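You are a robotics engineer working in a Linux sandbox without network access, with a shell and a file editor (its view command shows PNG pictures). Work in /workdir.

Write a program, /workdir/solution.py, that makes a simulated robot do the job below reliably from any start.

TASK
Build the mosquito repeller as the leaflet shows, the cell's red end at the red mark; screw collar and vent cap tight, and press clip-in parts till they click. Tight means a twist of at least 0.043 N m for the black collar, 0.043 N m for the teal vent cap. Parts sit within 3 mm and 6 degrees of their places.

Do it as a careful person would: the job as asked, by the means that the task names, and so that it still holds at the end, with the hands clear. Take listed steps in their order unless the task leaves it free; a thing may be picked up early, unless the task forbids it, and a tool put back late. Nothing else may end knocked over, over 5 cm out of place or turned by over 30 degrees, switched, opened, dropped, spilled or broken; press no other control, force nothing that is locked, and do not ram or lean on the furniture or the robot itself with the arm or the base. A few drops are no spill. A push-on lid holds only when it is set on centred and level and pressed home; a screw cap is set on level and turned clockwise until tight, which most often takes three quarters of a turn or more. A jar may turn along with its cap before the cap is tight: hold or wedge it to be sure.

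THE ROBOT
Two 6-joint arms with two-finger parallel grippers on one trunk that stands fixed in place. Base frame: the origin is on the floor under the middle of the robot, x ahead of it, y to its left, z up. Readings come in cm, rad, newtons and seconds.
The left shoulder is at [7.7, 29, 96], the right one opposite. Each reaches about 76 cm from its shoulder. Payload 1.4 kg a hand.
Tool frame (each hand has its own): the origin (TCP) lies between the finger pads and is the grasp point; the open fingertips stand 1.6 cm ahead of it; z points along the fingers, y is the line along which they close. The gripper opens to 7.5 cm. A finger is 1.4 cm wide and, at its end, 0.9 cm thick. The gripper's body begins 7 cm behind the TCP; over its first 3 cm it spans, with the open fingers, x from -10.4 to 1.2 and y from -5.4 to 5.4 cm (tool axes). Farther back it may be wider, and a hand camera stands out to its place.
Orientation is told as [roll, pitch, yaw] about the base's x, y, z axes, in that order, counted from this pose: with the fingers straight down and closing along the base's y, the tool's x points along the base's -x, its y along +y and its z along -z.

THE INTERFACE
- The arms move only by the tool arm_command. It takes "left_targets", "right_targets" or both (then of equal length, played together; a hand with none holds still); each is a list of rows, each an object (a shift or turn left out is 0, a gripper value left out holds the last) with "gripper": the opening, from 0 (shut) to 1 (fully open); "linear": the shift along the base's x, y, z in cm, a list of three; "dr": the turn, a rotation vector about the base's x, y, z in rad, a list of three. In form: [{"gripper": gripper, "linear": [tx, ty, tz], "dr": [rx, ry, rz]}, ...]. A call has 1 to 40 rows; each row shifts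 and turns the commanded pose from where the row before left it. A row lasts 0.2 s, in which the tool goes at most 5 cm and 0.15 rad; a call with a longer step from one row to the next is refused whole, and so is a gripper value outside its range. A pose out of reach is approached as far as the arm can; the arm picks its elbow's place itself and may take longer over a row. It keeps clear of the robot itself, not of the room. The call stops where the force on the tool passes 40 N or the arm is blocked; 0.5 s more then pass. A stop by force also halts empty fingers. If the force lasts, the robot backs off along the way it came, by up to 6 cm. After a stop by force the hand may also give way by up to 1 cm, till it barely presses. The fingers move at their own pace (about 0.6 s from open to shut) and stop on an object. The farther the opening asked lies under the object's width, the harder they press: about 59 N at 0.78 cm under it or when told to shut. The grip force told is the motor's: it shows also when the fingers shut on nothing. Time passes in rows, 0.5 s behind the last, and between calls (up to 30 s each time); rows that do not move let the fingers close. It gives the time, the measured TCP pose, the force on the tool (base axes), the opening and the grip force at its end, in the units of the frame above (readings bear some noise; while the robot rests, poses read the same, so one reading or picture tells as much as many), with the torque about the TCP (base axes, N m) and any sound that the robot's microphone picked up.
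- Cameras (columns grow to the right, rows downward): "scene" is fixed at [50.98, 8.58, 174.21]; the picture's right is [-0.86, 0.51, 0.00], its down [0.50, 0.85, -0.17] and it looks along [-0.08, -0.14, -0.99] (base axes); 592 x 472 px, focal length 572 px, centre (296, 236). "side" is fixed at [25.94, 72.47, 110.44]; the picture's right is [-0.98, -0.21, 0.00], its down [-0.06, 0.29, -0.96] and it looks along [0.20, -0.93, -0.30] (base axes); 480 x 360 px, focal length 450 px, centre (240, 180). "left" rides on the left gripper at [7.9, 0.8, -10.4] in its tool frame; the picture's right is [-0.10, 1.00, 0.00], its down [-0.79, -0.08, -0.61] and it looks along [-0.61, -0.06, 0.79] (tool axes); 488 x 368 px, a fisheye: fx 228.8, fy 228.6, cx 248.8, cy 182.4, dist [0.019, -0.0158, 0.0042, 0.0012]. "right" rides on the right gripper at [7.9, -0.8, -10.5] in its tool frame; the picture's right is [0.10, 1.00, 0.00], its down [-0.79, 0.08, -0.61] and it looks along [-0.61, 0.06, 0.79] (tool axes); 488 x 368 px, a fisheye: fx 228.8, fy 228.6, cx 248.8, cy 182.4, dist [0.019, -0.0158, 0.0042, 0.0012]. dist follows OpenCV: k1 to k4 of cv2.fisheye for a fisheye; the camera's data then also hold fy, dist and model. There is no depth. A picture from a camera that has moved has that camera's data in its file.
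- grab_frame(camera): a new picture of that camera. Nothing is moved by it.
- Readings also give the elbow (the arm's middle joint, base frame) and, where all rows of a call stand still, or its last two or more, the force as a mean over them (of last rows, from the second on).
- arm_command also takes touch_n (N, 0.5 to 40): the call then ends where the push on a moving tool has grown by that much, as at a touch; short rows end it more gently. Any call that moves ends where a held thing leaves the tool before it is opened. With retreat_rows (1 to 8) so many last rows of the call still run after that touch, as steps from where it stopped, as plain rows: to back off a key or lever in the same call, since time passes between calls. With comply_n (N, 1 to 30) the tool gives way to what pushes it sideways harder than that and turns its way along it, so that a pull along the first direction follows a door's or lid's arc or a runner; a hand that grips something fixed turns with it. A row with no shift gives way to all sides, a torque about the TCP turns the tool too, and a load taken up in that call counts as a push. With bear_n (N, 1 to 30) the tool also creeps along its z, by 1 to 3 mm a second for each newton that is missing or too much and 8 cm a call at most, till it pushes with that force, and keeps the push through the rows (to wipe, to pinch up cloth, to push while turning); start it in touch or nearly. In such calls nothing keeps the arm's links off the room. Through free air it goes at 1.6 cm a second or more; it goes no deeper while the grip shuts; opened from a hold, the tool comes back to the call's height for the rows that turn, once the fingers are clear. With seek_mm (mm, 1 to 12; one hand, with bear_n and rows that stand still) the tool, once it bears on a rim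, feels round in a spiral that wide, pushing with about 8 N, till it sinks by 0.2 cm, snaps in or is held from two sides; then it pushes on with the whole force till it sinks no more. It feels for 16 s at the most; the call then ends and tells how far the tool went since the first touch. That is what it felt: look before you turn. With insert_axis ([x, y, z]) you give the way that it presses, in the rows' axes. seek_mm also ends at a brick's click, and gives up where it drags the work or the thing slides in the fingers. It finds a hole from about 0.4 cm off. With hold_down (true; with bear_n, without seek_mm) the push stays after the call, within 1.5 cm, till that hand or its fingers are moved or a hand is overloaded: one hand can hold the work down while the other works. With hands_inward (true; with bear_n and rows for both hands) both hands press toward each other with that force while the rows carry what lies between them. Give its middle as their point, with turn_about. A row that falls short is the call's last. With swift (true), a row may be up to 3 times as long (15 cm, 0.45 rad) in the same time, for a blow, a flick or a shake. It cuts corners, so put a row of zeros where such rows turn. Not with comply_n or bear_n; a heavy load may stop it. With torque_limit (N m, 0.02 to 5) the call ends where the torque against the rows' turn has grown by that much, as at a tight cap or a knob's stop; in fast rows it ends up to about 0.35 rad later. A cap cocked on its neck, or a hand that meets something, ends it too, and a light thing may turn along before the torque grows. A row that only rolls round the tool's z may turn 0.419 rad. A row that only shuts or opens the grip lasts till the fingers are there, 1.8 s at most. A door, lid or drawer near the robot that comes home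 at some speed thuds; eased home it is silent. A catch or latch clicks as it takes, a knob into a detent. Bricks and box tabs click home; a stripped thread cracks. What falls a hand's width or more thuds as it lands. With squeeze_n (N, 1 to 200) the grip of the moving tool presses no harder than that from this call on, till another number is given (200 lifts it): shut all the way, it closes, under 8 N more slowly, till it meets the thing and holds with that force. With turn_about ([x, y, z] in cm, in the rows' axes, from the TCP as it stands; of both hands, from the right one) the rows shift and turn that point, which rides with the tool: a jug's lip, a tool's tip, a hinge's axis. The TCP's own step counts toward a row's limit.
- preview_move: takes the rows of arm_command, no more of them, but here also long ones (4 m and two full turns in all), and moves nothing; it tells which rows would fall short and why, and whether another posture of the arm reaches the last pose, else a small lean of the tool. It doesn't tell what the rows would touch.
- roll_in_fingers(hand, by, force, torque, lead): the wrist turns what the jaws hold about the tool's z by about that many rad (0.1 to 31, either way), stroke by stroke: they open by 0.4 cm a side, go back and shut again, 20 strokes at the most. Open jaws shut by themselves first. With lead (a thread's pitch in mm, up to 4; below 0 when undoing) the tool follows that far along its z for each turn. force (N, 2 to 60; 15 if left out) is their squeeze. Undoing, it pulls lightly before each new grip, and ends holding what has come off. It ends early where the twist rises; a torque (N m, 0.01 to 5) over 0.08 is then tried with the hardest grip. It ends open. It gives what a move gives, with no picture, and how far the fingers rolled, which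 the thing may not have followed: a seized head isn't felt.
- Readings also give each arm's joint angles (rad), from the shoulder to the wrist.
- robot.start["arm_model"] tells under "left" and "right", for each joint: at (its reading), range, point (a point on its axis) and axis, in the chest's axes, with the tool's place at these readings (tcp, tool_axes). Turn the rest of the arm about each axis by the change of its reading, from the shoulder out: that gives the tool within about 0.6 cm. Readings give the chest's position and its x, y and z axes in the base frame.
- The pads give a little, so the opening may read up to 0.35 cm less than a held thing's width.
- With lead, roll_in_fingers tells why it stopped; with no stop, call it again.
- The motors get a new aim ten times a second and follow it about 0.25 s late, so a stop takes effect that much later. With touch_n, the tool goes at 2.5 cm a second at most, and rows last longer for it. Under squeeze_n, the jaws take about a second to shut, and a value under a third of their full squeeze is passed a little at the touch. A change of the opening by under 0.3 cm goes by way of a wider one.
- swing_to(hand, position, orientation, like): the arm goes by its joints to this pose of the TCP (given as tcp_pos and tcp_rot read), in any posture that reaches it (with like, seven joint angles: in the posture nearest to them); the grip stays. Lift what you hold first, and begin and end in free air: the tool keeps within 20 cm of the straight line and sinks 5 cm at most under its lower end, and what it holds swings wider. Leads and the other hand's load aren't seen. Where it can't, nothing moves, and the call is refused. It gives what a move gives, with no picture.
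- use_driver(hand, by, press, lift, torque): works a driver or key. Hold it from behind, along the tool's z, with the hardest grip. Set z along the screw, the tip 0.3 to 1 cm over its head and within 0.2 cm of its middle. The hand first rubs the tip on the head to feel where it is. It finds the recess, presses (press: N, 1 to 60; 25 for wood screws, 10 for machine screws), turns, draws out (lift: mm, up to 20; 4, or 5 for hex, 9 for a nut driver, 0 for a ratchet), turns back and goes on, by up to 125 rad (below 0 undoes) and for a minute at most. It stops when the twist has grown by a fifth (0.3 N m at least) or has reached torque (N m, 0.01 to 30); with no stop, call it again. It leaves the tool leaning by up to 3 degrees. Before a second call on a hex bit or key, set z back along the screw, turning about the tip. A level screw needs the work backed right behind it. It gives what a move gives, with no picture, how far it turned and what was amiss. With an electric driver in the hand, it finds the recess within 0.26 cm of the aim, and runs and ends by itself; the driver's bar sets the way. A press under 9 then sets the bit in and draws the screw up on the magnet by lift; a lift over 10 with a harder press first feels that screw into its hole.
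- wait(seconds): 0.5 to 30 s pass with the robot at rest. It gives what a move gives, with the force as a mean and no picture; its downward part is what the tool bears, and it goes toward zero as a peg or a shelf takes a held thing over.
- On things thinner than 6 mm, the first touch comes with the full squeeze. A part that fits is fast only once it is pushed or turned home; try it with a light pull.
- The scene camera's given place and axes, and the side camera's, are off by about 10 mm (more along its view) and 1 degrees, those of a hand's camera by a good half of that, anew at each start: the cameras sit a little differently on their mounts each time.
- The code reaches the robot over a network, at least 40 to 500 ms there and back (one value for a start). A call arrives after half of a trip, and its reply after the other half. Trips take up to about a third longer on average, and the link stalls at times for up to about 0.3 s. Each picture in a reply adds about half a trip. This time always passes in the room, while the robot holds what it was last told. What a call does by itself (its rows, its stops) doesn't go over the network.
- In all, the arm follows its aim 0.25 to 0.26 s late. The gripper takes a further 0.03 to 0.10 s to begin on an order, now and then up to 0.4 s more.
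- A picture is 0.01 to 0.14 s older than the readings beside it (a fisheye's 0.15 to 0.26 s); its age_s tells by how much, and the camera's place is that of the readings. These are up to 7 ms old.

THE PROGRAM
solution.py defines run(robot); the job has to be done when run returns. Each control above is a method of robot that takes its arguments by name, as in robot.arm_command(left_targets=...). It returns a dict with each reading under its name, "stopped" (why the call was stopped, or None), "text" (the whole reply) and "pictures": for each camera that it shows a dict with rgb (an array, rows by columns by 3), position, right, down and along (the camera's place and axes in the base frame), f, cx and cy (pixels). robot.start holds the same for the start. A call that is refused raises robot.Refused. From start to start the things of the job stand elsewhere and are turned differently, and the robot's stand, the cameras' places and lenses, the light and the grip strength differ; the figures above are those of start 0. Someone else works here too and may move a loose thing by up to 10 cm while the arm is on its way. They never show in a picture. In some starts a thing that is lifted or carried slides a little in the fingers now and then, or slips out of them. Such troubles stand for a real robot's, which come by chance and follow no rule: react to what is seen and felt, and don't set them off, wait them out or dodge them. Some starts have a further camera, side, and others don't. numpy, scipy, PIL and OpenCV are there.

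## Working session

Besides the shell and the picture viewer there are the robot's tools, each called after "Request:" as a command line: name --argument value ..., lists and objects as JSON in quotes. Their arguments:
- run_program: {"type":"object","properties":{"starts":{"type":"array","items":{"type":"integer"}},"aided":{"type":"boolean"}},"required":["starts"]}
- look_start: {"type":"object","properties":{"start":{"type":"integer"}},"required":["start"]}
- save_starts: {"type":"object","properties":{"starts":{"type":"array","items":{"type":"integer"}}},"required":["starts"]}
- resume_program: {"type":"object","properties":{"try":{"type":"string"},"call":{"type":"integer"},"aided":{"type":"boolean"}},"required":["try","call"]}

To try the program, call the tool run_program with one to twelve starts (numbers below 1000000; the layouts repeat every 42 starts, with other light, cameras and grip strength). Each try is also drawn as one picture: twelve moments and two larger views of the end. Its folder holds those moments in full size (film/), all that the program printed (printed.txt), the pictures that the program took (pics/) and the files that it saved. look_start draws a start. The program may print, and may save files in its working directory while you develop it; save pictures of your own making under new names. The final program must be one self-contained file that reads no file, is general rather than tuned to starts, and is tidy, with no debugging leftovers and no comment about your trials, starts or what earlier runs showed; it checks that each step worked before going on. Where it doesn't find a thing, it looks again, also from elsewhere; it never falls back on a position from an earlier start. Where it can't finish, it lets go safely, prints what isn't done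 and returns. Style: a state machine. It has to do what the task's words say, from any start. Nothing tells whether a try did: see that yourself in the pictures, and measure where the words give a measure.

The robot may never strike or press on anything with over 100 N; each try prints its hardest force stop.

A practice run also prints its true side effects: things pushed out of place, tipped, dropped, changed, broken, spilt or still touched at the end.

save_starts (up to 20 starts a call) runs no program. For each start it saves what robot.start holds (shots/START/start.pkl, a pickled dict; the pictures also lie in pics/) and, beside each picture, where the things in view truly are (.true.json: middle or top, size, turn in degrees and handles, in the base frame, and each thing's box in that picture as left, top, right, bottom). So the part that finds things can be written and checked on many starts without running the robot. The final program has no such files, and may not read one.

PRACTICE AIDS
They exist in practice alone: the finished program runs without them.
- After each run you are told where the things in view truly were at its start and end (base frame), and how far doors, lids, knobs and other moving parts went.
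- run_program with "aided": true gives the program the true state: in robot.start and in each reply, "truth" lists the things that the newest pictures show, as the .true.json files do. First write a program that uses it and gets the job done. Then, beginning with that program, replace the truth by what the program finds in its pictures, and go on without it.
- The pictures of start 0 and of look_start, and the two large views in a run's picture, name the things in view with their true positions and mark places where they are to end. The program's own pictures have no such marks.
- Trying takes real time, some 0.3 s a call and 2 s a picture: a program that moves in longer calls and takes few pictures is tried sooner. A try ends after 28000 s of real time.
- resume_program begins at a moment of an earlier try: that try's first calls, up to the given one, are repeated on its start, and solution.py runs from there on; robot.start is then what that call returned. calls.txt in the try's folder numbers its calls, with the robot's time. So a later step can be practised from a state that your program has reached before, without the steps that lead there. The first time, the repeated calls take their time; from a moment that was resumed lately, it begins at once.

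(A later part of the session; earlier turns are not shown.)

```bash
cd /workdir; cat src/a_geometry.py src/b_arm.py
```

```text
"""Builds the mosquito repeller.

Lengths are in cm and angles in rad; a pose is a 4 x 4 matrix in the base frame.
The hand cameras locate themselves and the parts by fitting edge models, a planner picks
grips (standing parts up or passing them between the hands where needed), and a state
machine takes the parts through the leaflet's steps, checking each before the next.
"""
from copy import copy
from dataclasses import dataclass
from itertools import product

import cv2
import numpy as np
from scipy.spatial.transform import Rotation

cv2.setNumThreads(1)

# ---------------------------------------------------------------- geometry

EX, EY, EZ = np.eye(3)
DOWN = np.diag([-1.0, 1.0, -1.0])
TABLE = 75.0
QUARTER = np.pi / 2
norm = np.linalg.norm


def dot(a, b):
    return a[..., 0] * b[..., 0] + a[..., 1] * b[..., 1] + a[..., 2] * b[..., 2]


def unit(v):
    v = np.asarray(v, float)
    return v / (np.sqrt(np.einsum("...i,...i", v, v))[..., None] + 1e-12)


def cross(a, b):
    return np.stack([a[..., i] * b[..., j] - a[..., j] * b[..., i] for i, j in ((1, 2), (2, 0), (0, 1))], -1)


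def rotation(vector):
    return cv2.Rodrigues(np.asarray(vector, float))[0]


def rotation_vector(R):
    return Rotation.from_matrix(R).as_rotvec()


def about(axis, angle):
    """Rotation matrices about a coordinate axis (0, 1, 2), for any array of angles."""
    angle = np.asarray(angle, float)
    i, j = (axis + 1) % 3, (axis + 2) % 3
    R = np.zeros(angle.shape + (3, 3))
    R[..., axis, axis] = 1
    R[..., i, i] = R[..., j, j] = np.cos(angle)
    R[..., j, i] = np.sin(angle)
    R[..., i, j] = -np.sin(angle)
    return R


def pose(R=np.eye(3), t=(0, 0, 0)):
    R, t = np.asarray(R, float), np.asarray(t, float)
    T = np.zeros(np.broadcast_shapes(R.shape[:-2], t.shape[:-1]) + (4, 4))
    T[..., :3, :3], T[..., :3, 3], T[..., 3, 3] = R, t, 1
    return T


def inverse(T):
    R = np.swapaxes(T[..., :3, :3], -1, -2)
    return pose(R, -(R @ T[..., :3, 3:])[..., 0])


def apply(T, X):
    return np.asarray(X, float) @ T[:3, :3].T + T[:3, 3]


def shifted(T, d):
    T = T.copy()
    T[..., :3, 3] += d
    return T


def nudged(T, d):
    """T shifted by d[:3] and turned about its own origin by d[3:]."""
    return pose(rotation(d[3:]) @ T[:3, :3], T[:3, 3] + d[:3])


def gap(A, B):
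    """The nudge that takes B to A."""
    return np.r_[A[:3, 3] - B[:3, 3], rotation_vector(A[:3, :3] @ B[:3, :3].T)]


def turn_onto(a, b):
    """The shortest rotation that takes direction a to direction b."""
    axis = cross(a, b)
    if norm(axis) < 1e-6:
        axis = cross(a, EX if abs(a[0]) < 0.9 else EY) * 1e-6
    return rotation(unit(axis * 1e6) * np.arctan2(norm(cross(a, b)), a @ b))


def angle_between(a, b):
    return np.arccos(np.clip(dot(a, b), -1, 1))


def wrap(angle, period=2 * np.pi):
    return (angle + period / 2) % period - period / 2


def lever(offset):
    """Turns a nudge about one point into the same motion about a point offset from it."""
    L = np.eye(6)
    L[:3, 3:] = cross(np.eye(3), np.asarray(offset, float)).T
    return L


def spread(*sigmas):
    return np.diag(np.square(sigmas).astype(float))


class Trouble(Exception):
    """A step did not work out; the state machine decides what to try next."""


# ---------------------------------------------------------------- the arms

class Chain:
    """Closed-form kinematics. Joints: azimuth, shoulder, elbow, wrist pitch, wrist lean, roll."""

    REAL = [0, 1, 3, 4, 5, 6]
    ZERO = np.array([0, 0, 1, 1, 1, 0]) * np.pi / 2
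    LEAST_ELBOW = -1.05

    def __init__(self, model, chest):
        point = np.array(model["point"])[self.REAL] + chest
        axis = np.array(model["axis"])[self.REAL]
        mirror = np.sign(axis[0, 2])
        self.sign = np.array([mirror, 1, 1, 1, -mirror, -mirror])
        u = self.joints(model["at"])
        self.low, self.high = np.sort(self.joints(np.array(model["range"]).T), axis=0)
        self.low[2] = max(self.low[2], self.LEAST_ELBOW)
        self.base = point[0] * [1, 1, 0]
        wrist = point[5] + axis[5] * ((point[4] - point[5]) @ axis[5])
        links = np.diff([self.base, point[1], point[2], point[3], wrist], axis=0) @ about(2, u[0])
        pitches = np.r_[0, np.cumsum(u[1:4])]
        self.links = np.array([about(1, -a) @ v * [1, 0, 1] for a, v in zip(pitches, links)])
        self.hand = np.array(model["tool_axes"]) @ (model["tcp"] + chest - wrist) * [1, 0, 1]

    def joints(self, reading):
        return (np.asarray(reading)[..., self.REAL] - self.ZERO) * self.sign

    def frames(self, u):
        yaw = about(2, u[..., 0])
        pitches = np.cumsum(u[..., 1:4], -1)
        turns = [yaw] + [yaw @ about(1, pitches[..., k]) for k in range(3)]
        points = [self.base + 0 * yaw[..., 0]]
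        for R, link in zip(turns, self.links):
            points.append(points[-1] + R @ link)
        R = turns[3] @ about(0, u[..., 4]) @ about(2, u[..., 5]) @ DOWN
        axes = [yaw[..., 2]] + [yaw[..., 1]] * 3 + [turns[3][..., 0], -R[..., 2]]
        return pose(R, points[-1] + R @ self.hand), points + points[-1:], axes

    def forward(self, u):
        return self.frames(np.asarray(u))[0]

    def jacobian(self, u, at=None):
        T, points, axes = self.frames(u)
        axes = np.array(axes)
        at = T[:3, 3] if at is None else at
        return np.vstack([cross(axes, at - np.array(points)).T, axes.T])

    def solve(self, T):
        """Joints for tool poses, and how far they stay inside their limits (negative: no)."""
        R = T[..., :3, :3]
        wrist = T[..., :3, 3] - R @ self.hand - self.base
        yaw = np.arctan2(wrist[..., 1], wrist[..., 0])
        M = about(2, -yaw) @ R @ DOWN
        lean = -np.arcsin(np.clip(M[..., 1, 2], -1, 1))
        pitch = np.arctan2(M[..., 0, 2], M[..., 2, 2])
        roll = np.arctan2(M[..., 1, 0], M[..., 1, 1])
        last = about(1, pitch) @ self.links[3] + self.links[0]
        r = np.hypot(wrist[..., 0], wrist[..., 1]) - last[..., 0]
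        z = wrist[..., 2] - last[..., 2]
        d, (a, b) = np.hypot(r, z), norm(self.links[1:3], axis=1)
        bends = np.arctan2(self.links[1:3, 0], self.links[1:3, 2])
        inner = lambda a, b: np.arccos(np.clip((a * a + d * d - b * b) / (2 * a * d), -1, 1))
        upper = np.arctan2(r, z) - inner(a, b) - bends[0]
        fore = np.arctan2(r, z) + inner(b, a) - bends[1]
        u = np.stack([yaw, upper, fore - upper, pitch - fore, lean, roll], -1)
        return u, np.minimum(u - self.low, self.high - u).min(-1)


class Calibration:
    """Kalman filter on how the true arm differs from its readings.

    State: joint offsets, play, sag under weight, a shift of the base, and a local
    remainder that is forgotten as the arm moves on.
    """

    PLAY = np.array([0.003, 0.001, 0.001, 0.002, 0.003, 0.0045])
    LOCAL = np.array([0.003, 0.003, 0.004, 0.005, 0.004, 0.005])

    def __init__(self, chain):
        self.chain = chain
        self.x = np.r_[np.zeros(6), self.PLAY, np.zeros(12)]
        self.P = spread(*[0.03] * 6, *[0.0012] * 6, *[0.015] * 3, 2.5, 2.5, 0.5, *self.LOCAL)
        self.side = np.zeros(6)

    def follow(self, step):
        self.side = np.clip(self.side + step / (self.PLAY + 0.001), -1, 1)
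        keep = np.exp(-np.abs(step[:5]).sum() / 0.8 - abs(step[5]) / 2)
        scale = np.r_[np.ones(18), [keep] * 6]
        self.x *= scale
        self.P *= np.outer(scale, scale)
        self.P[18:, 18:] += spread(*self.LOCAL) * (1 - keep ** 2) + 0.0002 ** 2 * np.eye(6)

    def terms(self, u, side=None):
        """The matrix that takes the state to joint errors."""
        T, points, axes = self.chain.frames(u)
        sag = np.zeros((6, 3))
        weight = 0.7 * points[4] + 0.3 * T[:3, 3]
        for k in range(3):
            sag[k + 1, k] = cross(weight - points[k + 1], -EZ) @ axes[k + 1] / 30
        side = self.side if side is None else side
        return np.hstack([np.eye(6), -np.diag(side), sag, np.zeros((6, 3)), np.eye(6)])

    def true_pose(self, u, side=None):
        return shifted(self.chain.forward(u + self.terms(u, side) @ self.x), self.x[15:18])

    def sensitivity(self, u, at):
        F = self.chain.jacobian(u, at) @ self.terms(u)
        F[:3, 15:18] = np.eye(3)
        return F

    def joints_for(self, T, side=None):
        """The readings at which the tool truly has pose T."""
        u, _ = self.chain.solve(shifted(T, -self.x[15:18]))
        return u - self.terms(u - self.terms(u, side) @ self.x, side) @ self.x

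    def solve(self, T):
        """Approximate readings and margins to the limits for many true poses."""
        u, _ = self.chain.solve(shifted(T, -self.x[15:18]))
        u = u - self.x[:6]
        return u, np.minimum(u - self.chain.low, self.chain.high - u).min(-1)

    def learn(self, F, prior, change, posterior):
        gain = self.P @ F.T @ np.linalg.inv(prior)
        self.x += gain @ change
        self.P -= gain @ (prior - posterior) @ gain.T


class Stopped(Trouble):
    """The robot has cut a move short."""


class Arm:
    """Moves one arm in joint space, leading each joint by its friction."""

    OPEN = 7.5
    LEVER = np.array([40, 35, 35, 24, 17, 6.0])
    FRICTION = np.array([6.4, 2.7, 14.5, 11.7, 11, 10.8]) / 1000
    FRICTION_PER_REACH = np.array([0, 0.52, 0, 0, 0, 0]) / 1000
    SAG = np.array([0, -3, -3, 0, 0, 0]) / 1000
    PULSES = (0.5, 1, 0.4, 1, 0.4, 1, 0.3, 0)
    STIFFNESS = np.array([80, 80, 80, 10, 10, 10.0])
    SHOULDER = np.eye(6)[1]

    def __init__(self, robot, name, sounds):
        self.robot, self.name, self.sounds = robot, name, sounds
        self.chain = Chain(robot.start["arm_model"][name], np.array(robot.start["chest position"]))
        self.cal = Calibration(self.chain)
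        self.trim, self.u = np.zeros((2, 6)), None
        self.read(robot.start)
        self.aim = self.u.copy()
        self.commanded = self.chain.forward(self.aim)

    def read(self, reply):
        self.reading = list(reply[self.name + "_joint angles"])
        u = self.chain.joints(self.reading)
        told = pose(Rotation.from_euler("xyz", reply[self.name + "_tcp_rot"]).as_matrix() @ DOWN, reply[self.name + "_tcp_pos"])
        weights = np.repeat([0.08, 1.3], 3)
        J = weights[:, None] * self.chain.jacobian(u)
        u += np.linalg.solve(J.T @ J + np.eye(6), J.T @ (weights * gap(told, self.chain.forward(u))))
        if self.u is not None:
            self.cal.follow(u - self.u)
        self.u, self.width = u, reply[self.name + "_gripper_width"]
        self.twist = reply[self.name + "_ft_torque"][2]
        for line in reply["text"].splitlines():
            if line.startswith("heard:"):
                self.sounds += line[6:].replace(",", " ").split()

    @property
    def tool(self):
        return self.cal.true_pose(self.u)

    def send(self, aims, opening=None, **options):
        """Runs one row for each joint aim, adding rows wherever a step would be too long."""
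        rows, last = [], self.commanded
        for aim in aims:
            aim = np.clip(aim, self.chain.low - [0, 0, 0.2, 0, 0, 0] + 0.005, self.chain.high - 0.005)
            d = gap(self.chain.forward(aim), last)
            n = int(max(norm(d[:3]) / 4.9, norm(d[3:]) / 0.147)) + 1
            rows += [d / n] * n
            last, self.aim = nudged(last, d), aim
        while rows:
            batch, rows = rows[:40], rows[40:]
            targets = [{"linear": d[:3].tolist(), "dr": d[3:].tolist()} for d in batch]
            if opening is not None:
                targets[0]["gripper"] = float(np.clip(opening / self.OPEN, 0, 1))
            reply = self.robot.arm_command(**{self.name + "_targets": targets}, **options)
            self.read(reply)
            if reply["stopped"] or "out of reach" in reply["text"]:
                self.resync()
                raise Stopped(f"the {self.name} arm did not get through: {reply['stopped'] or 'out of reach'}")
        self.commanded = last

    def resync(self):
        """A stop shifts the commanded pose; this sets it to where the arm stands."""
        self.aim = self.u.copy()
        self.commanded = T = self.chain.forward(self.aim)
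        try:
            self.read(self.robot.swing_to(hand=self.name, position=T[:3, 3].tolist(), like=self.reading,
                                          orientation=Rotation.from_matrix(T[:3, :3] @ DOWN).as_euler("xyz").tolist()))
        except self.robot.Refused:
            pass

    def led(self, u, heading):
        """The aim at which the joints slide to u (heading 1 or -1) or rest there (0)."""
        points = self.chain.frames(u)[1]
        friction = self.FRICTION + self.FRICTION_PER_REACH * norm((points[4] - points[1])[:2])
        return u + self.SAG + self.trim.mean(0) + heading * (friction + (self.trim[1] - self.trim[0]) / 2)

    def heading(self, step):
        return np.sign(step) * (np.abs(step) * self.LEVER > 0.012)

    def adapt(self, goal, heading):
        """A joint that fell short or went too far gets more or less lead the next time."""
        change = 0.2 * np.clip(goal - self.u, -0.006, 0.006)
        self.trim = np.clip(self.trim + change * np.array([heading < 0, heading > 0]), -0.004, 0.004)

    def follow(self, path, opening=None, free=True, ease=True, **options):
        """Passes through joint waypoints, one to a row; at the last it eases off or keeps up its pull."""
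        headings = self.heading(np.diff([self.u, *path], axis=0))
        aims = [self.led(u, heading) for u, heading in zip(path, headings)]
        moved = np.abs(path[-1] - self.u) > 0.01
        self.send([*aims, aims[-1], *[aims[-1], self.led(path[-1], 0.3 * headings[-1])] * ease], opening, **options)
        self.adapt(path[-1], headings[-1] * moved * free)

    def nudge(self, step, free=True):
        """A small true step. Short pulses beyond the friction move a joint more evenly than a steady pull."""
        side = np.clip(self.cal.side + step / (self.cal.PLAY + 0.001), -1, 1)
        step = step + 0.7 * (side - self.cal.side) * self.cal.x[6:12]
        heading = self.heading(step)
        goal = self.u + step * np.abs(heading)
        self.send([self.led(goal, share * heading) + 0.002 * share * heading for share in self.PULSES])
        self.adapt(goal, heading * free)

    def slopes(self, point):
        """How a point of the tool moves, and the tool turns, with each joint."""
        return self.chain.jacobian(self.u, apply(self.chain.forward(self.u), point))

    def settle(self, T, point, within, tilt, above=(-0.08, 0.08), free=True):
        """Servoes a point of the tool to a range of heights above its place in pose T, from where a dip leads there.

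        The shoulder and the wrist do this alone unless the tool would end up askew. Returns how far the point went.
        """
        start, fine, wanted = apply(self.tool, point), [1, 3, 4, 5], [0, 1, 2, 5]
        for _ in range(5):
            J = self.slopes(point)
            miss = np.r_[apply(T, point) - apply(self.tool, point), gap(T, self.tool)[3:]]
            step, rise = np.zeros(6), self.SHOULDER / J[2, 1]
            step[fine] = np.linalg.solve(J[np.ix_(wanted, fine)], miss[wanted])
            height, aside = -step[1] * J[2, 1], norm(J[:2, 3:] @ step[3:])
            if free and norm((miss - J @ step)[3:]) > tilt:
                step = np.linalg.solve(J, miss) + above[1] * rise if height > above[1] - 0.2 else (above[1] - height) * rise
            elif not above[0] < height < above[1]:
                step += np.mean(above) * rise
            elif aside > within or abs(step[5]) > 0.7 * tilt:
                step[1] = 0
            else:
                break
            self.nudge(step, free and height > above[0] - 0.1)
        return norm((apply(self.tool, point) - start)[:2])

    def dip(self, depth, point):
        """Sinks by the shoulder alone: on a slant, but along a line that friction can't bend."""
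        step = -depth / self.slopes(point)[2, 1] * self.SHOULDER
        self.send([self.led(self.u + share * step, self.heading(step)) for share in (0.2, 0.4, 0.6, 0.8, 1, 1)])

    def push(self, force, point):
        """Bears down with a point of the tool (N)."""
        J = self.slopes(point)
        aim = self.led(self.u, self.heading(np.linalg.solve(J, -np.eye(6)[2])) * [0, 1, 1, 0, 0, 0])
        aim -= J[2] * force / 100 / self.STIFFNESS
        self.send([self.aim + share * (aim - self.aim) for share in (0.25, 0.5, 0.75, 1, 1, 1)])

    def relax(self):
        self.send([self.led(self.u, 0)] * 2)

    def grip(self, opening, **options):
        self.send([self.aim], opening, **options)
```

```bash
cd /workdir; cat src/c_shapes.py src/d_vision.py
```

```text
# ---------------------------------------------------------------- shapes

CREASE, ROUNDED, SIDE, MARK, DARK, LIGHT, COLD = range(7)
WOOD, SLATE, WHITE, BLACK, TEAL, GREEN, LIME, RED, AMBER, BROWN, BEIGE = range(11)
UNKNOWN = -1


class Shape:
    """A model made of boxes and drums: edges to fit, solids that hide, and coloured skin."""

    def __init__(self, colour, step):
        self.colour, self.step = colour, step
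        self.edges, self.skin = np.zeros((0, 17)), np.zeros((0, 8))
        self.solids, self.hulls = [], []

    def spaced(self, length, step):
        n = max(2, round(length / step))
        return (np.arange(n) + 0.5) / n

    def circle(self, radius, step):
        n = max(12, 4 * round(1.57 * radius / step))
        return about(2, (np.arange(n) + 0.5) * 2 * np.pi / n)[..., 0]

    def edge(self, points, along, face_a, face_b, outward, kind, bulge=0.0):
        columns = [np.broadcast_to(v, points.shape) for v in (points, along, face_a, face_b, outward)]
        self.edges = np.vstack([self.edges, np.hstack(columns + [[[kind, bulge]] * len(points)])])

    def line(self, a, b, *rest):
        self.edge(a + np.outer(self.spaced(norm(b - a), self.step), b - a), unit(b - a), *rest)

    def cover(self, points, normals, area, colour):
        colour = self.colour if colour is None else colour
        rest = [[area / len(points), colour]] * len(points)
        self.skin = np.vstack([self.skin, np.hstack([points, np.broadcast_to(normals, points.shape), rest])])

    def solid(self, normals, offsets, hull):
        self.solids.append((normals, offsets))
        self.hulls.append(hull)
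        self.corners = np.vstack(self.hulls)
        self.middle = (self.corners.min(0) + self.corners.max(0)) / 2
        self.radius = norm(self.corners - self.middle, axis=1).max()
        outside = self.skin[:, :3] + 0.02 * self.skin[:, 3:6]
        self.skin = self.skin[~np.any([(outside @ N.T < b).all(1) for N, b in self.solids], 0)]
        return self

    def box(self, low, high, rounding=0.0, colour=None):
        low, high, axes = np.array(low, float), np.array(high, float), np.eye(3)
        centre, half = (low + high) / 2, (high - low) / 2
        inner = axes * (half - rounding)
        for k in range(3):
            i, j = (k + 1) % 3, (k + 2) % 3
            for a in (-1, 1):
                for b in (-1, 1):
                    middle = centre + a * inner[i] + b * inner[j]
                    self.line(middle - inner[k], middle + inner[k], a * axes[i], b * axes[j],
                              unit(a * axes[i] + b * axes[j]), ROUNDED if rounding else CREASE, rounding)
                s, t = np.meshgrid(*(2 * self.spaced(half[m], self.step) - 1 for m in (i, j)))
                points = centre + a * half[k] * axes[k] + np.outer(s, inner[i]) + np.outer(t, inner[j])
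                self.cover(points, a * axes[k], 4 * half[i] * half[j], colour)
        signs = np.array(np.meshgrid(*[(-1, 1)] * 3)).reshape(3, -1).T
        return self.solid(np.vstack([axes, -axes]), np.r_[high, -low] - 0.35 * rounding, centre + signs * half)

    def drum(self, radius, bottom, top, rounding=0.0, ends=(True, True), colour=None):
        rim = self.circle(radius, self.step)
        for z, up, shown in zip((bottom, top), (-1, 1), ends):
            self.line((bottom + rounding) * EZ, (top - rounding * ends[1]) * EZ, EZ, EZ, up * EZ, SIDE, radius)
            if shown:
                self.edge((z - up * rounding) * EZ + (radius - rounding) * rim, cross(EZ, rim), rim, up * EZ,
                          unit(rim + up * EZ), ROUNDED if rounding else CREASE, rounding)
                rings = radius * self.spaced(radius, 2 * self.step)
                disc = np.vstack([r * self.circle(r, 2 * self.step) for r in rings])
                self.cover(z * EZ + disc, up * EZ, np.pi * radius ** 2, colour)
        rim, levels = self.circle(radius, 2 * self.step), self.spaced(top - bottom, 2 * self.step)
        for level in levels:
            self.cover(radius * rim + (bottom + level * (top - bottom)) * EZ, rim,
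                       2 * np.pi * radius * (top - bottom) / len(levels), colour)
        rim = self.circle(1, 0.4)
        return self.solid(np.vstack([rim, EZ, -EZ]), np.r_[[0.98 * radius] * len(rim), top, -bottom] - 0.35 * rounding,
                          np.vstack([radius * rim + z * EZ for z in (bottom, top)]))

    def hole(self, radius, z, x=0.0, y=0.0, up=1, kind=DARK):
        centre, rim = np.array([x, y, z]), self.circle(radius, min(self.step, 0.2))
        if kind is not None:
            self.edge(centre + radius * rim, cross(EZ, rim), up * EZ, up * EZ, rim, kind)
        self.skin[norm(self.skin[:, :3] - centre, axis=1) < radius + 0.05, 7] = UNKNOWN
        return self

    def patch(self, centre, u, v, kind=None, colour=UNKNOWN):
        """A rectangle with half sides u and v on the face whose normal is u x v."""
        centre, u, v = (np.array(a, float) for a in (centre, u, v))
        normal, offset = unit(cross(u, v)), self.skin[:, :3] - centre
        self.skin = self.skin[(np.abs(offset @ normal) > 0.02) | (np.abs(offset @ u) > u @ u + 0.05)
                              | (np.abs(offset @ v) > v @ v + 0.05)]
        s, t = np.meshgrid(*(1.5 * self.spaced(norm(a), self.step) - 0.75 for a in (u, v)))
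        self.cover(centre + np.outer(s, u) + np.outer(t, v), normal, 4 * norm(u) * norm(v), colour)
        for a, b in ((u, v), (v, u), (-u, v), (-v, u)) if kind is not None else ():
            self.line(centre + a - b, centre + a + b, normal, normal, unit(a), kind)
        return self

    def outline(self, eye, stride=1):
        """Edge points as seen from one or many eyes: place, direction, outward side, kind, rim, shown."""
        edges, eye = self.edges[::stride], eye[..., None, :]
        points, along, face_a, face_b, outward = (edges[:, k:k + 3] for k in range(0, 15, 3))
        kind, bulge = edges[:, 15].astype(int), edges[:, 16:]
        distance = np.sqrt(dot(eye - points, eye - points))[..., None]
        ray = (eye - points) / distance
        a, b = dot(face_a, ray), dot(face_b, ray)
        side = unit(cross(along, ray))
        side *= np.where(kind == SIDE, outward[:, 2], np.sign(dot(side, outward)))[..., None]
        sine = np.minimum(bulge / distance, 0.9)
        rim = (a * b < 0) | (kind == SIDE)
        shown = np.choose(kind, [np.maximum(a, b) > 0.04, rim, rim, a > 0.2, a > 0.2, np.minimum(a, b) > 0.2,
                                 rim | (a == b) & (a > 0.2)])
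        points = points + bulge * (side * np.sqrt(1 - sine ** 2) + ray * sine)
        return points, along, side, kind, rim, shown & (np.abs(dot(along, ray)) < 0.97)

    def hides(self, points, eye):
        hidden = np.zeros(len(points), bool)
        for normals, offsets in self.solids:
            rate = (eye - points) @ normals.T + 1e-9
            t = (offsets - 0.03 - points @ normals.T) / rate
            hidden |= np.where(rate < 0, t, 0).max(1) < np.where(rate > 0, t, 1).min(1)
        return hidden


FOOT_TOP, SOCKET_X, BAY_X, LAMP_X, SHELL_TOP = 2.42, -3.56, 2.25, 5.855, 6.83
PAD_HALF, PAD_TOP = np.array([11.2, 14.5]), 1.4


def pad_shape():
    """The pad is colder in colour than the wood around it, and lighter on top than at its sides."""
    shape = Shape(SLATE, 0.6).box((*-PAD_HALF, 0), (*PAD_HALF, PAD_TOP))
    rim = shape.edges[shape.edges[:, 5] == 0]
    rim[:, 14], rim[:, 15] = 0, COLD
    top = rim[rim[:, 2] > 1]
    top[:, 15] = LIGHT
    shape.edges = np.vstack([rim, top])
    return shape


def plug_shape(colour, head, stem, neck, top, rounding=0.0):
    return Shape(colour, 0.15).drum(head, neck, top, rounding).drum(stem, 0, neck, rounding, ends=(True, False))


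def with_pins(shape, length, places):
    for x, y in places:
        shape.box((x - 0.14, y - 0.14, 0), (x + 0.14, y + 0.14, length), 0.1)
    return shape


SHAPES = {
    "trunk": Shape(BLACK, 20).box((-12, -44, 81), (17, 44, 86.5)),
    "leaflet": Shape(WHITE, 1.5).box((0, -21.5, -0.1), (33, 21.5, 0)),
    "pad": pad_shape(),
    "foot": Shape(WHITE, 0.4).box((-7.6, -5, 0), (7.6, 5, FOOT_TOP), 0.4)
    .box((SOCKET_X - 2.44, -2.13, FOOT_TOP - 0.2), (SOCKET_X + 2.44, 2.13, 3.2), colour=UNKNOWN)
    .patch((SOCKET_X, 0, 3.2), (1.86, 0, 0), (0, 1.57, 0), MARK)
    .patch((BAY_X, 0, FOOT_TOP), (0.96, 0, 0), (0, 3.31, 0), DARK)
    .hole(0.19, FOOT_TOP, BAY_X, 3.91).hole(0.19, FOOT_TOP, BAY_X, -3.91)
    .hole(0.385, FOOT_TOP, LAMP_X, 2).hole(0.59, FOOT_TOP, LAMP_X, -2),
    "cell": Shape(GREEN, 0.25).drum(0.9, 0, 5.2, ends=(True, False))
    .drum(0.9, 5.2, 6.4, ends=(False, True), colour=RED).hole(0.8, 0, up=-1, kind=None),
    "cover": with_pins(Shape(TEAL, 0.3).box((-1.35, -4.4, 0.55), (1.35, 4.4, 1.9), 0.2)
                       .patch((0, 0, 0.55), (0, 4.15, 0), (1.08, 0, 0), DARK, TEAL), 0.55, [(0, -3.91), (0, 3.91)]),
    "lens": plug_shape(LIME, 0.62, 0.35, 0.62, 1.6, 0.1),
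    "button": plug_shape(AMBER, 0.87, 0.56, 0.62, 1.6, 0.12),
    "refill": Shape(AMBER, 0.25).box((-1.8, -1.5, 0), (1.8, 1.5, 4.26), 0.46).drum(0.9, 4.2, 5.4).hole(0.567, 5.4)
    .patch((0, -1.5, 2.75), (1.2, 0, 0), (0, 0, 0.95), colour=WHITE).patch((0, 1.5, 2.75), (-1.2, 0, 0), (0, 0, 0.95), colour=WHITE),
    "holder": plug_shape(WHITE, 0.83, 0.54, 0.6, 1.4).hole(0.335, 1.4).hole(0.335, 0, up=-1),
    "collar": Shape(BLACK, 0.2).drum(1.29, 0, 2.2).hole(0.48, 2.2, kind=MARK).hole(1.0, 0, up=-1, kind=MARK),
    "wick": Shape(BEIGE, 0.3).drum(0.35, 0, 8.5),
    "shell": Shape(WHITE, 0.3).box((-2.8, -2.5, 0), (2.8, 2.5, SHELL_TOP), 0.12).drum(1.98, 6.8, 7.4)
    .patch((0, -2.5, 2.7), (0.45, 0, 0), (0, 0, 1.2), colour=AMBER).patch((0, 2.5, 2.7), (-0.45, 0, 0), (0, 0, 1.2), colour=AMBER)
    .hole(1.69, 7.4, kind=MARK).patch((0, 0, 0), (0, 2.2, 0), (2.5, 0, 0), DARK),
    "ring": with_pins(Shape(BROWN, 0.2).drum(1.42, 0.42, 2.2).hole(0.53, 2.2).hole(0.53, 0.42, up=-1)
                      .patch((1.05, 0, 2.2), (0.3, 0, 0), (0, 0.2, 0), COLD)
                      .patch((-1.05, 0, 2.2), (0.3, 0, 0), (0, 0.2, 0), COLD), 0.42, [(-1, 0), (1, 0)]),
    "cap": Shape(TEAL, 0.25).drum(2.44, 0, 2.4).hole(0.64, 2.4, kind=MARK).hole(2.05, 0, up=-1),
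}


# ---------------------------------------------------------------- fitting shapes to pictures

# For each colour: the mean of (log red/green, log blue/green, log brightness), taken relative
# to the pad, and the lower triangle of the root of its covariance.
COLOURS = np.array([
    (0.245, -0.582, 0.018, 0.030, -0.073, 0.062, -0.001, 0.020, 0.266),
    (-0.003, 0.003, -0.036, 0.016, -0.001, 0.015, 0.017, 0.035, 0.181),
    (0.078, -0.112, 0.295, 0.024, -0.023, 0.029, -0.040, 0.166, 0.288),
    (0.071, -0.110, -0.850, 0.059, -0.106, 0.063, 0.004, 0.130, 0.280),
    (-0.612, -0.092, -0.045, 0.130, -0.007, 0.027, 0.061, -0.013, 0.319),
    (-0.445, -0.407, -0.071, 0.070, 0.034, 0.029, -0.014, -0.029, 0.241),
    (-0.589, -0.744, -0.109, 0.138, 0.019, 0.077, -0.065, 0.119, 0.292),
    (0.879, -0.182, -0.171, 0.144, -0.031, 0.041, -0.020, 0.006, 0.244),
    (0.460, -0.720, -0.250, 0.070, -0.170, 0.117, 0.066, 0.010, 0.361),
    (0.522, -0.227, -0.188, 0.079, -0.054, 0.044, 0.135, -0.024, 0.353),
    (0.133, -0.218, -0.064, 0.028, -0.032, 0.031, 0.116, 0.007, 0.284)], np.float32)

FOUND, SURE = 0.4, 0.75     # ratings of a fit


class Thing:
    """A shape with a pose and its covariance. A fitted part rides on its base; a level one rests flat."""

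    def __init__(self, name, T, cov=None, base=None, shape=None, level=False):
        self.name, self.local, self.cov, self.base = name, T, cov, base
        self.shape, self.level = shape or SHAPES[name], level
        self.rating = self.lead = 0.0       # how well it fits the pictures, and by how much better than in another attitude

    @property
    def T(self):
        return self.local if self.base is None else self.base.T @ self.local

    @T.setter
    def T(self, T):
        self.local, self.base = T, None

    @property
    def middle(self):
        return apply(self.T, self.shape.middle)


class View:
    """A picture, with the camera's pose and the pixels that the hand itself covers."""

    def __init__(self, picture, T=None, cov=None):
        self.image = cv2.GaussianBlur(picture["rgb"].astype(np.float32), (0, 0), 0.6)
        self.focal = np.array([picture["f"], picture.get("fy", picture["f"])])
        self.centre = np.array([picture["cx"], picture["cy"]]) - 0.5
        self.dist = picture["dist"] if picture.get("model") == "fisheye" else None
        u, _, v = np.linalg.svd(np.array([picture["right"], picture["down"], picture["along"]]).T)
        self.T, self.cov = pose(u @ v, picture["position"]) if T is None else T, cov
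        self.free = np.pad(np.ones(np.array(self.image.shape[:2]) - 8, np.uint8), 4)
        if self.dist is not None:
            self.free *= cv2.circle(np.zeros_like(self.free), self.centre.astype(int), 238, 1, -1)
        self.white, self.sensitivity, self.maps = np.ones(3), None, {}

    @property
    def eye(self):
        return self.T[:3, 3]

    def moved(self, T):
        view = copy(self)
        view.T = T
        return view

    def project(self, X):
        return self.pixels((np.asarray(X, float) - self.eye) @ self.T[:3, :3])

    def pixels(self, X):
        if self.dist is None:
            return self.centre + self.focal * X[..., :2] / np.maximum(X[..., 2:], 1e-3)
        r = np.hypot(X[..., 0], X[..., 1]) + 1e-9
        angle = np.arctan2(r, X[..., 2])
        s, k = np.minimum(angle * angle, 2.5), self.dist
        angle *= 1 + s * (k[0] + s * (k[1] + s * (k[2] + s * k[3])))
        return self.centre + self.focal * X[..., :2] * (angle / r)[..., None]

    def sample(self, uv, image=None):
        image = self.image if image is None else image
        flat = np.zeros((-(-uv.size // 1024) * 512 + 512, 2), np.float32)
        flat[:uv.size // 2] = uv.reshape(-1, 2)
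        values = cv2.remap(image, flat.reshape(-1, 512, 2), None, cv2.INTER_LINEAR)
        return values.reshape(len(flat), -1)[:uv.size // 2].reshape(uv.shape[:-1] + image.shape[2:])

    def shows(self, uv):
        return self.free[self.cells(uv)] > 0

    def cells(self, uv):
        return tuple(np.clip(uv[..., k] + 0.5, 0, self.free.shape[1 - k] - 1).astype(np.intp) for k in (1, 0))

    def edginess(self, uv, tangent):
        """From -0.3 to 0.7: how clearly an edge runs through these pixels in these directions."""
        if "edges" not in self.maps:
            dx, dy = (cv2.Sobel(self.image, -1, k, 1 - k) / 8 for k in (1, 0))
            channels = []
            for angle in np.arange(6) * np.pi / 6:
                across, along = (((dy * np.cos(a) - dx * np.sin(a)) ** 2).mean(2) for a in np.float32([angle, angle + QUARTER]))
                strength = cv2.dilate(across / (across + 3 * along + 9), np.ones((2, 2)), anchor=(0, 0))
                channels.append((255 * cv2.GaussianBlur(strength, (0, 0), 1.0)).astype(np.uint8))
            self.maps["edges"] = np.array(channels)
        channel = np.rint(np.arctan2(tangent[..., 1], tangent[..., 0]) * 6 / np.pi).astype(int) % 6
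        at = self.cells(uv - 0.5)
        return (self.maps["edges"][(channel, *at)] / 255 - 0.3) * self.free[at]

    def likeness(self, uv, colours):
        """From -0.4 to 0.6: how much more these pixels look like their colours than like any other."""
        if "colours" not in self.maps:
            r, g, b = np.log(self.image * np.float32(75 / self.white) + 12).transpose(2, 0, 1) - np.float32(np.log(87))
            odds = []
            for m0, m1, m2, l00, l10, l11, l20, l21, l22 in COLOURS:
                u = (r - g - m0) / l00
                v = (b - g - m1 - l10 * u) / l11
                w = ((r + g + b) / 3 - m2 - l20 * u - l21 * v) / l22
                odds.append((1 + (u * u + v * v + w * w) / 4) ** -3.5 / (l00 * l11 * l22))
            rest = odds[WOOD] + odds[SLATE] + 0.05 * sum(odds[TEAL:BEIGE]) + 0.01 * odds[WHITE] + 0.03
            self.maps["colours"] = np.array([(255 * p / (p + rest)).astype(np.uint8) for p in odds])
        at = self.cells(uv)
        return (self.maps["colours"][(colours, *at)] / 255 - 0.4) * self.free[at]

    def without(self, things, border=1):
        """The same view with these things blanked out."""
        view = copy(self)
        view.free = self.free.copy()
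        for thing in things:
            X = apply(thing.T, np.vstack([thing.shape.edges[:, :3], thing.shape.corners]))
            X = X[unit(X - self.eye) @ self.T[:3, 2] > 0.2]
            if len(X) > 2:
                hull = cv2.convexHull(np.rint(self.project(X)).astype(np.int32))
                cv2.polylines(cv2.fillConvexPoly(view.free, hull, 0), [hull], True, 0, border)
        return view

    def unhidden(self, X, others):
        clear, rays = np.ones(len(X), bool), unit(X - self.eye)
        for other in others:
            to = other.middle - self.eye
            near = np.flatnonzero(clear & ((rays @ to) ** 2 > to @ to - other.shape.radius ** 2))
            if len(near):
                back = inverse(other.T)
                clear[near] = ~other.shape.hides(apply(back, X[near]), apply(back, self.eye))
        return clear

    def contour(self, thing, scene):
        """Visible edge points of a thing: in space, in the picture, their normals and kinds."""
        T = thing.T
        eye = apply(inverse(T), self.eye)
        points, along, side, kind, rim, keep = thing.shape.outline(eye)
        X = apply(T, points)
        uv = self.project(X + 0.01 * np.stack([0 * X, along @ T[:3, :3].T, side @ T[:3, :3].T]))
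        keep &= self.shows(uv[0])
        keep[keep] = ~thing.shape.hides((points + 0.04 * side * rim[:, None])[keep], eye)
        keep[keep] = self.unhidden(X[keep], [o for o in scene if o.name != thing.name])
        normal = unit(uv[1] - uv[0])[:, ::-1] * [1, -1]
        normal *= np.sign((normal * (uv[2] - uv[0])).sum(1))[:, None]
        return X[keep], uv[0, keep], normal[keep], kind[keep]

    def find_edges(self, uv, normal, kind, reach):
        """How far along each normal the picture's edge lies (px), and how distinct it is."""
        s = np.arange(-reach - 0.5, reach + 0.6, 0.5)
        line = uv[:, None] + s[:, None] * normal[:, None]
        tangent = normal[:, None, ::-1] * [1, -1]
        colours = self.sample(np.stack([line - tangent, line, line + tangent])).mean(0)
        change = colours[:, 2:] - colours[:, :-2]
        light = change.mean(2)
        g = np.sqrt(light ** 2 + 1.5 * ((change - light[..., None]) ** 2).sum(2))
        signed = np.maximum([light, -light, 0.7 * (change[..., 0] - change[..., 2])], 0)
        g, s = np.choose(kind[:, None], [g, g, g, g, *signed]), s[1:-1]
        peak = (g[:, 1:-1] >= g[:, :-2]) & (g[:, 1:-1] > g[:, 2:])
        j = (peak * np.sqrt(g[:, 1:-1]) * np.exp(-0.5 * (s[1:-1] / (0.6 * reach)) ** 2)).argmax(1)
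        i = np.arange(len(g))
        a, b, c = g[i, j], g[i, j + 1], g[i, j + 2]
        offset = s[j + 1] + 0.5 * np.clip(0.5 * (a - c) / np.minimum(a - 2 * b + c, -1e-6), -1, 1)
        return offset, peak[i, j] * b * b / (b * b + 16)

    def slope(self, X, normal):
        """Pixels along each normal for each cm that X moves."""
        uv = self.project(X + 0.01 * np.vstack([np.zeros(3), np.eye(3)])[:, None])
        return ((uv[1:] - uv[0]) * normal).sum(2).T / 0.01

    def skin(self, thing, scene, masked=True):
        """Visible skin points of a thing: pixels, colours and the area of each (px)."""
        skin, eye = thing.shape.skin, apply(inverse(thing.T), self.eye)
        to = eye - skin[:, :3]
        facing = (skin[:, 3:6] * unit(to)).sum(1)
        X = apply(thing.T, skin[:, :3])
        uv = self.project(X)
        keep = (facing > 0.15) & (skin[:, 7] != UNKNOWN) & (self.shows(uv) | (not masked))
        keep[keep] = ~thing.shape.hides(skin[keep, :3] + 0.04 * skin[keep, 3:6], eye)
        keep[keep] = self.unhidden(X[keep], [o for o in scene if o.name != thing.name])
        area = skin[:, 6] * facing * self.focal.prod() / (to * to).sum(1)
        return uv[keep], skin[keep, 7].astype(int), area[keep]


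def best_nudge(view, things, scene, centre, cov):
    """The motion of some things about a centre, as likely as cov tells, that best lays their edges on the picture's."""
    X, uv, normal, _ = (np.concatenate(column) for column in zip(*(view.contour(thing, scene) for thing in things)))
    X, uv, normal = (column[::1 + len(X) // 250] for column in (X, uv, normal))
    slopes, root = np.stack([view.slope(X, axis) for axis in np.eye(2)], 1), np.linalg.cholesky(cov)
    J = np.concatenate([slopes, cross((X - centre)[:, None], slopes)], 2) @ root
    rng, best = np.random.default_rng(0), np.zeros((1, 6))
    for scale in (1.4, 0.6, 0.25):
        tries = np.vstack([best, best[rng.integers(len(best), size=700)] + scale * rng.normal(size=(700, 6))])
        score = view.edginess(uv + np.moveaxis(J @ tries.T, 2, 0), normal[:, ::-1] * [1, -1]).sum(1)
        best = tries[np.argsort(0.1 * (tries ** 2).sum(1) - score)[:20]]
    return root @ best[0]


def adjust(views, things, free, scene, reaches, starts=()):
    """Moves the free views and things until the things' edges lie on those in the pictures.

    Their covariances serve as priors and are updated. Returns, for each thing, how many
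    of its edge points were matched and how many were in view.
    """
    slots = {id(m): np.arange(6) + 6 * k for k, m in enumerate(free)}
    priors = [(m.T, np.linalg.inv(m.cov)) for m in free]
    for m, T in zip(free, starts):
        m.T = T
    for reach in reaches:
        H, b = np.zeros((6 * len(free),) * 2), np.zeros(6 * len(free))
        for m, (T, information) in zip(free, priors):
            H[np.ix_(*[slots[id(m)]] * 2)], b[slots[id(m)]] = information, information @ gap(T, m.T)
        matches = {thing.name: np.zeros(2) for thing in things}
        for view, thing in product(views, things):
            X, uv, normal, kind = view.contour(thing, scene)
            if len(X) < 3:
                continue
            offset, weight = view.find_edges(uv, normal, kind, reach)
            matches[thing.name] += (weight * np.exp(-offset ** 2)).sum(), len(X)
            movers = [(m, sign) for m, sign in ((thing.base or thing, 1), (view, -1)) if id(m) in slots]
            if movers:
                slope = view.slope(X, normal)
                J = np.hstack([sign * np.c_[slope, cross(X - m.T[:3, 3], slope)] for m, sign in movers])
                weight /= (1 + (offset / (0.25 * reach)) ** 2) * (0.25 * reach) ** 2
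                at = np.concatenate([slots[id(m)] for m, _ in movers])
                H[np.ix_(at, at)] += J.T @ (J * weight[:, None])
                b[at] += J.T @ (weight * offset)
        cov = np.linalg.inv(H) if free else None
        for m in free:
            m.T, m.cov = nudged(m.T, cov[slots[id(m)]] @ b), cov[np.ix_(*[slots[id(m)]] * 2)]
    return matches
```

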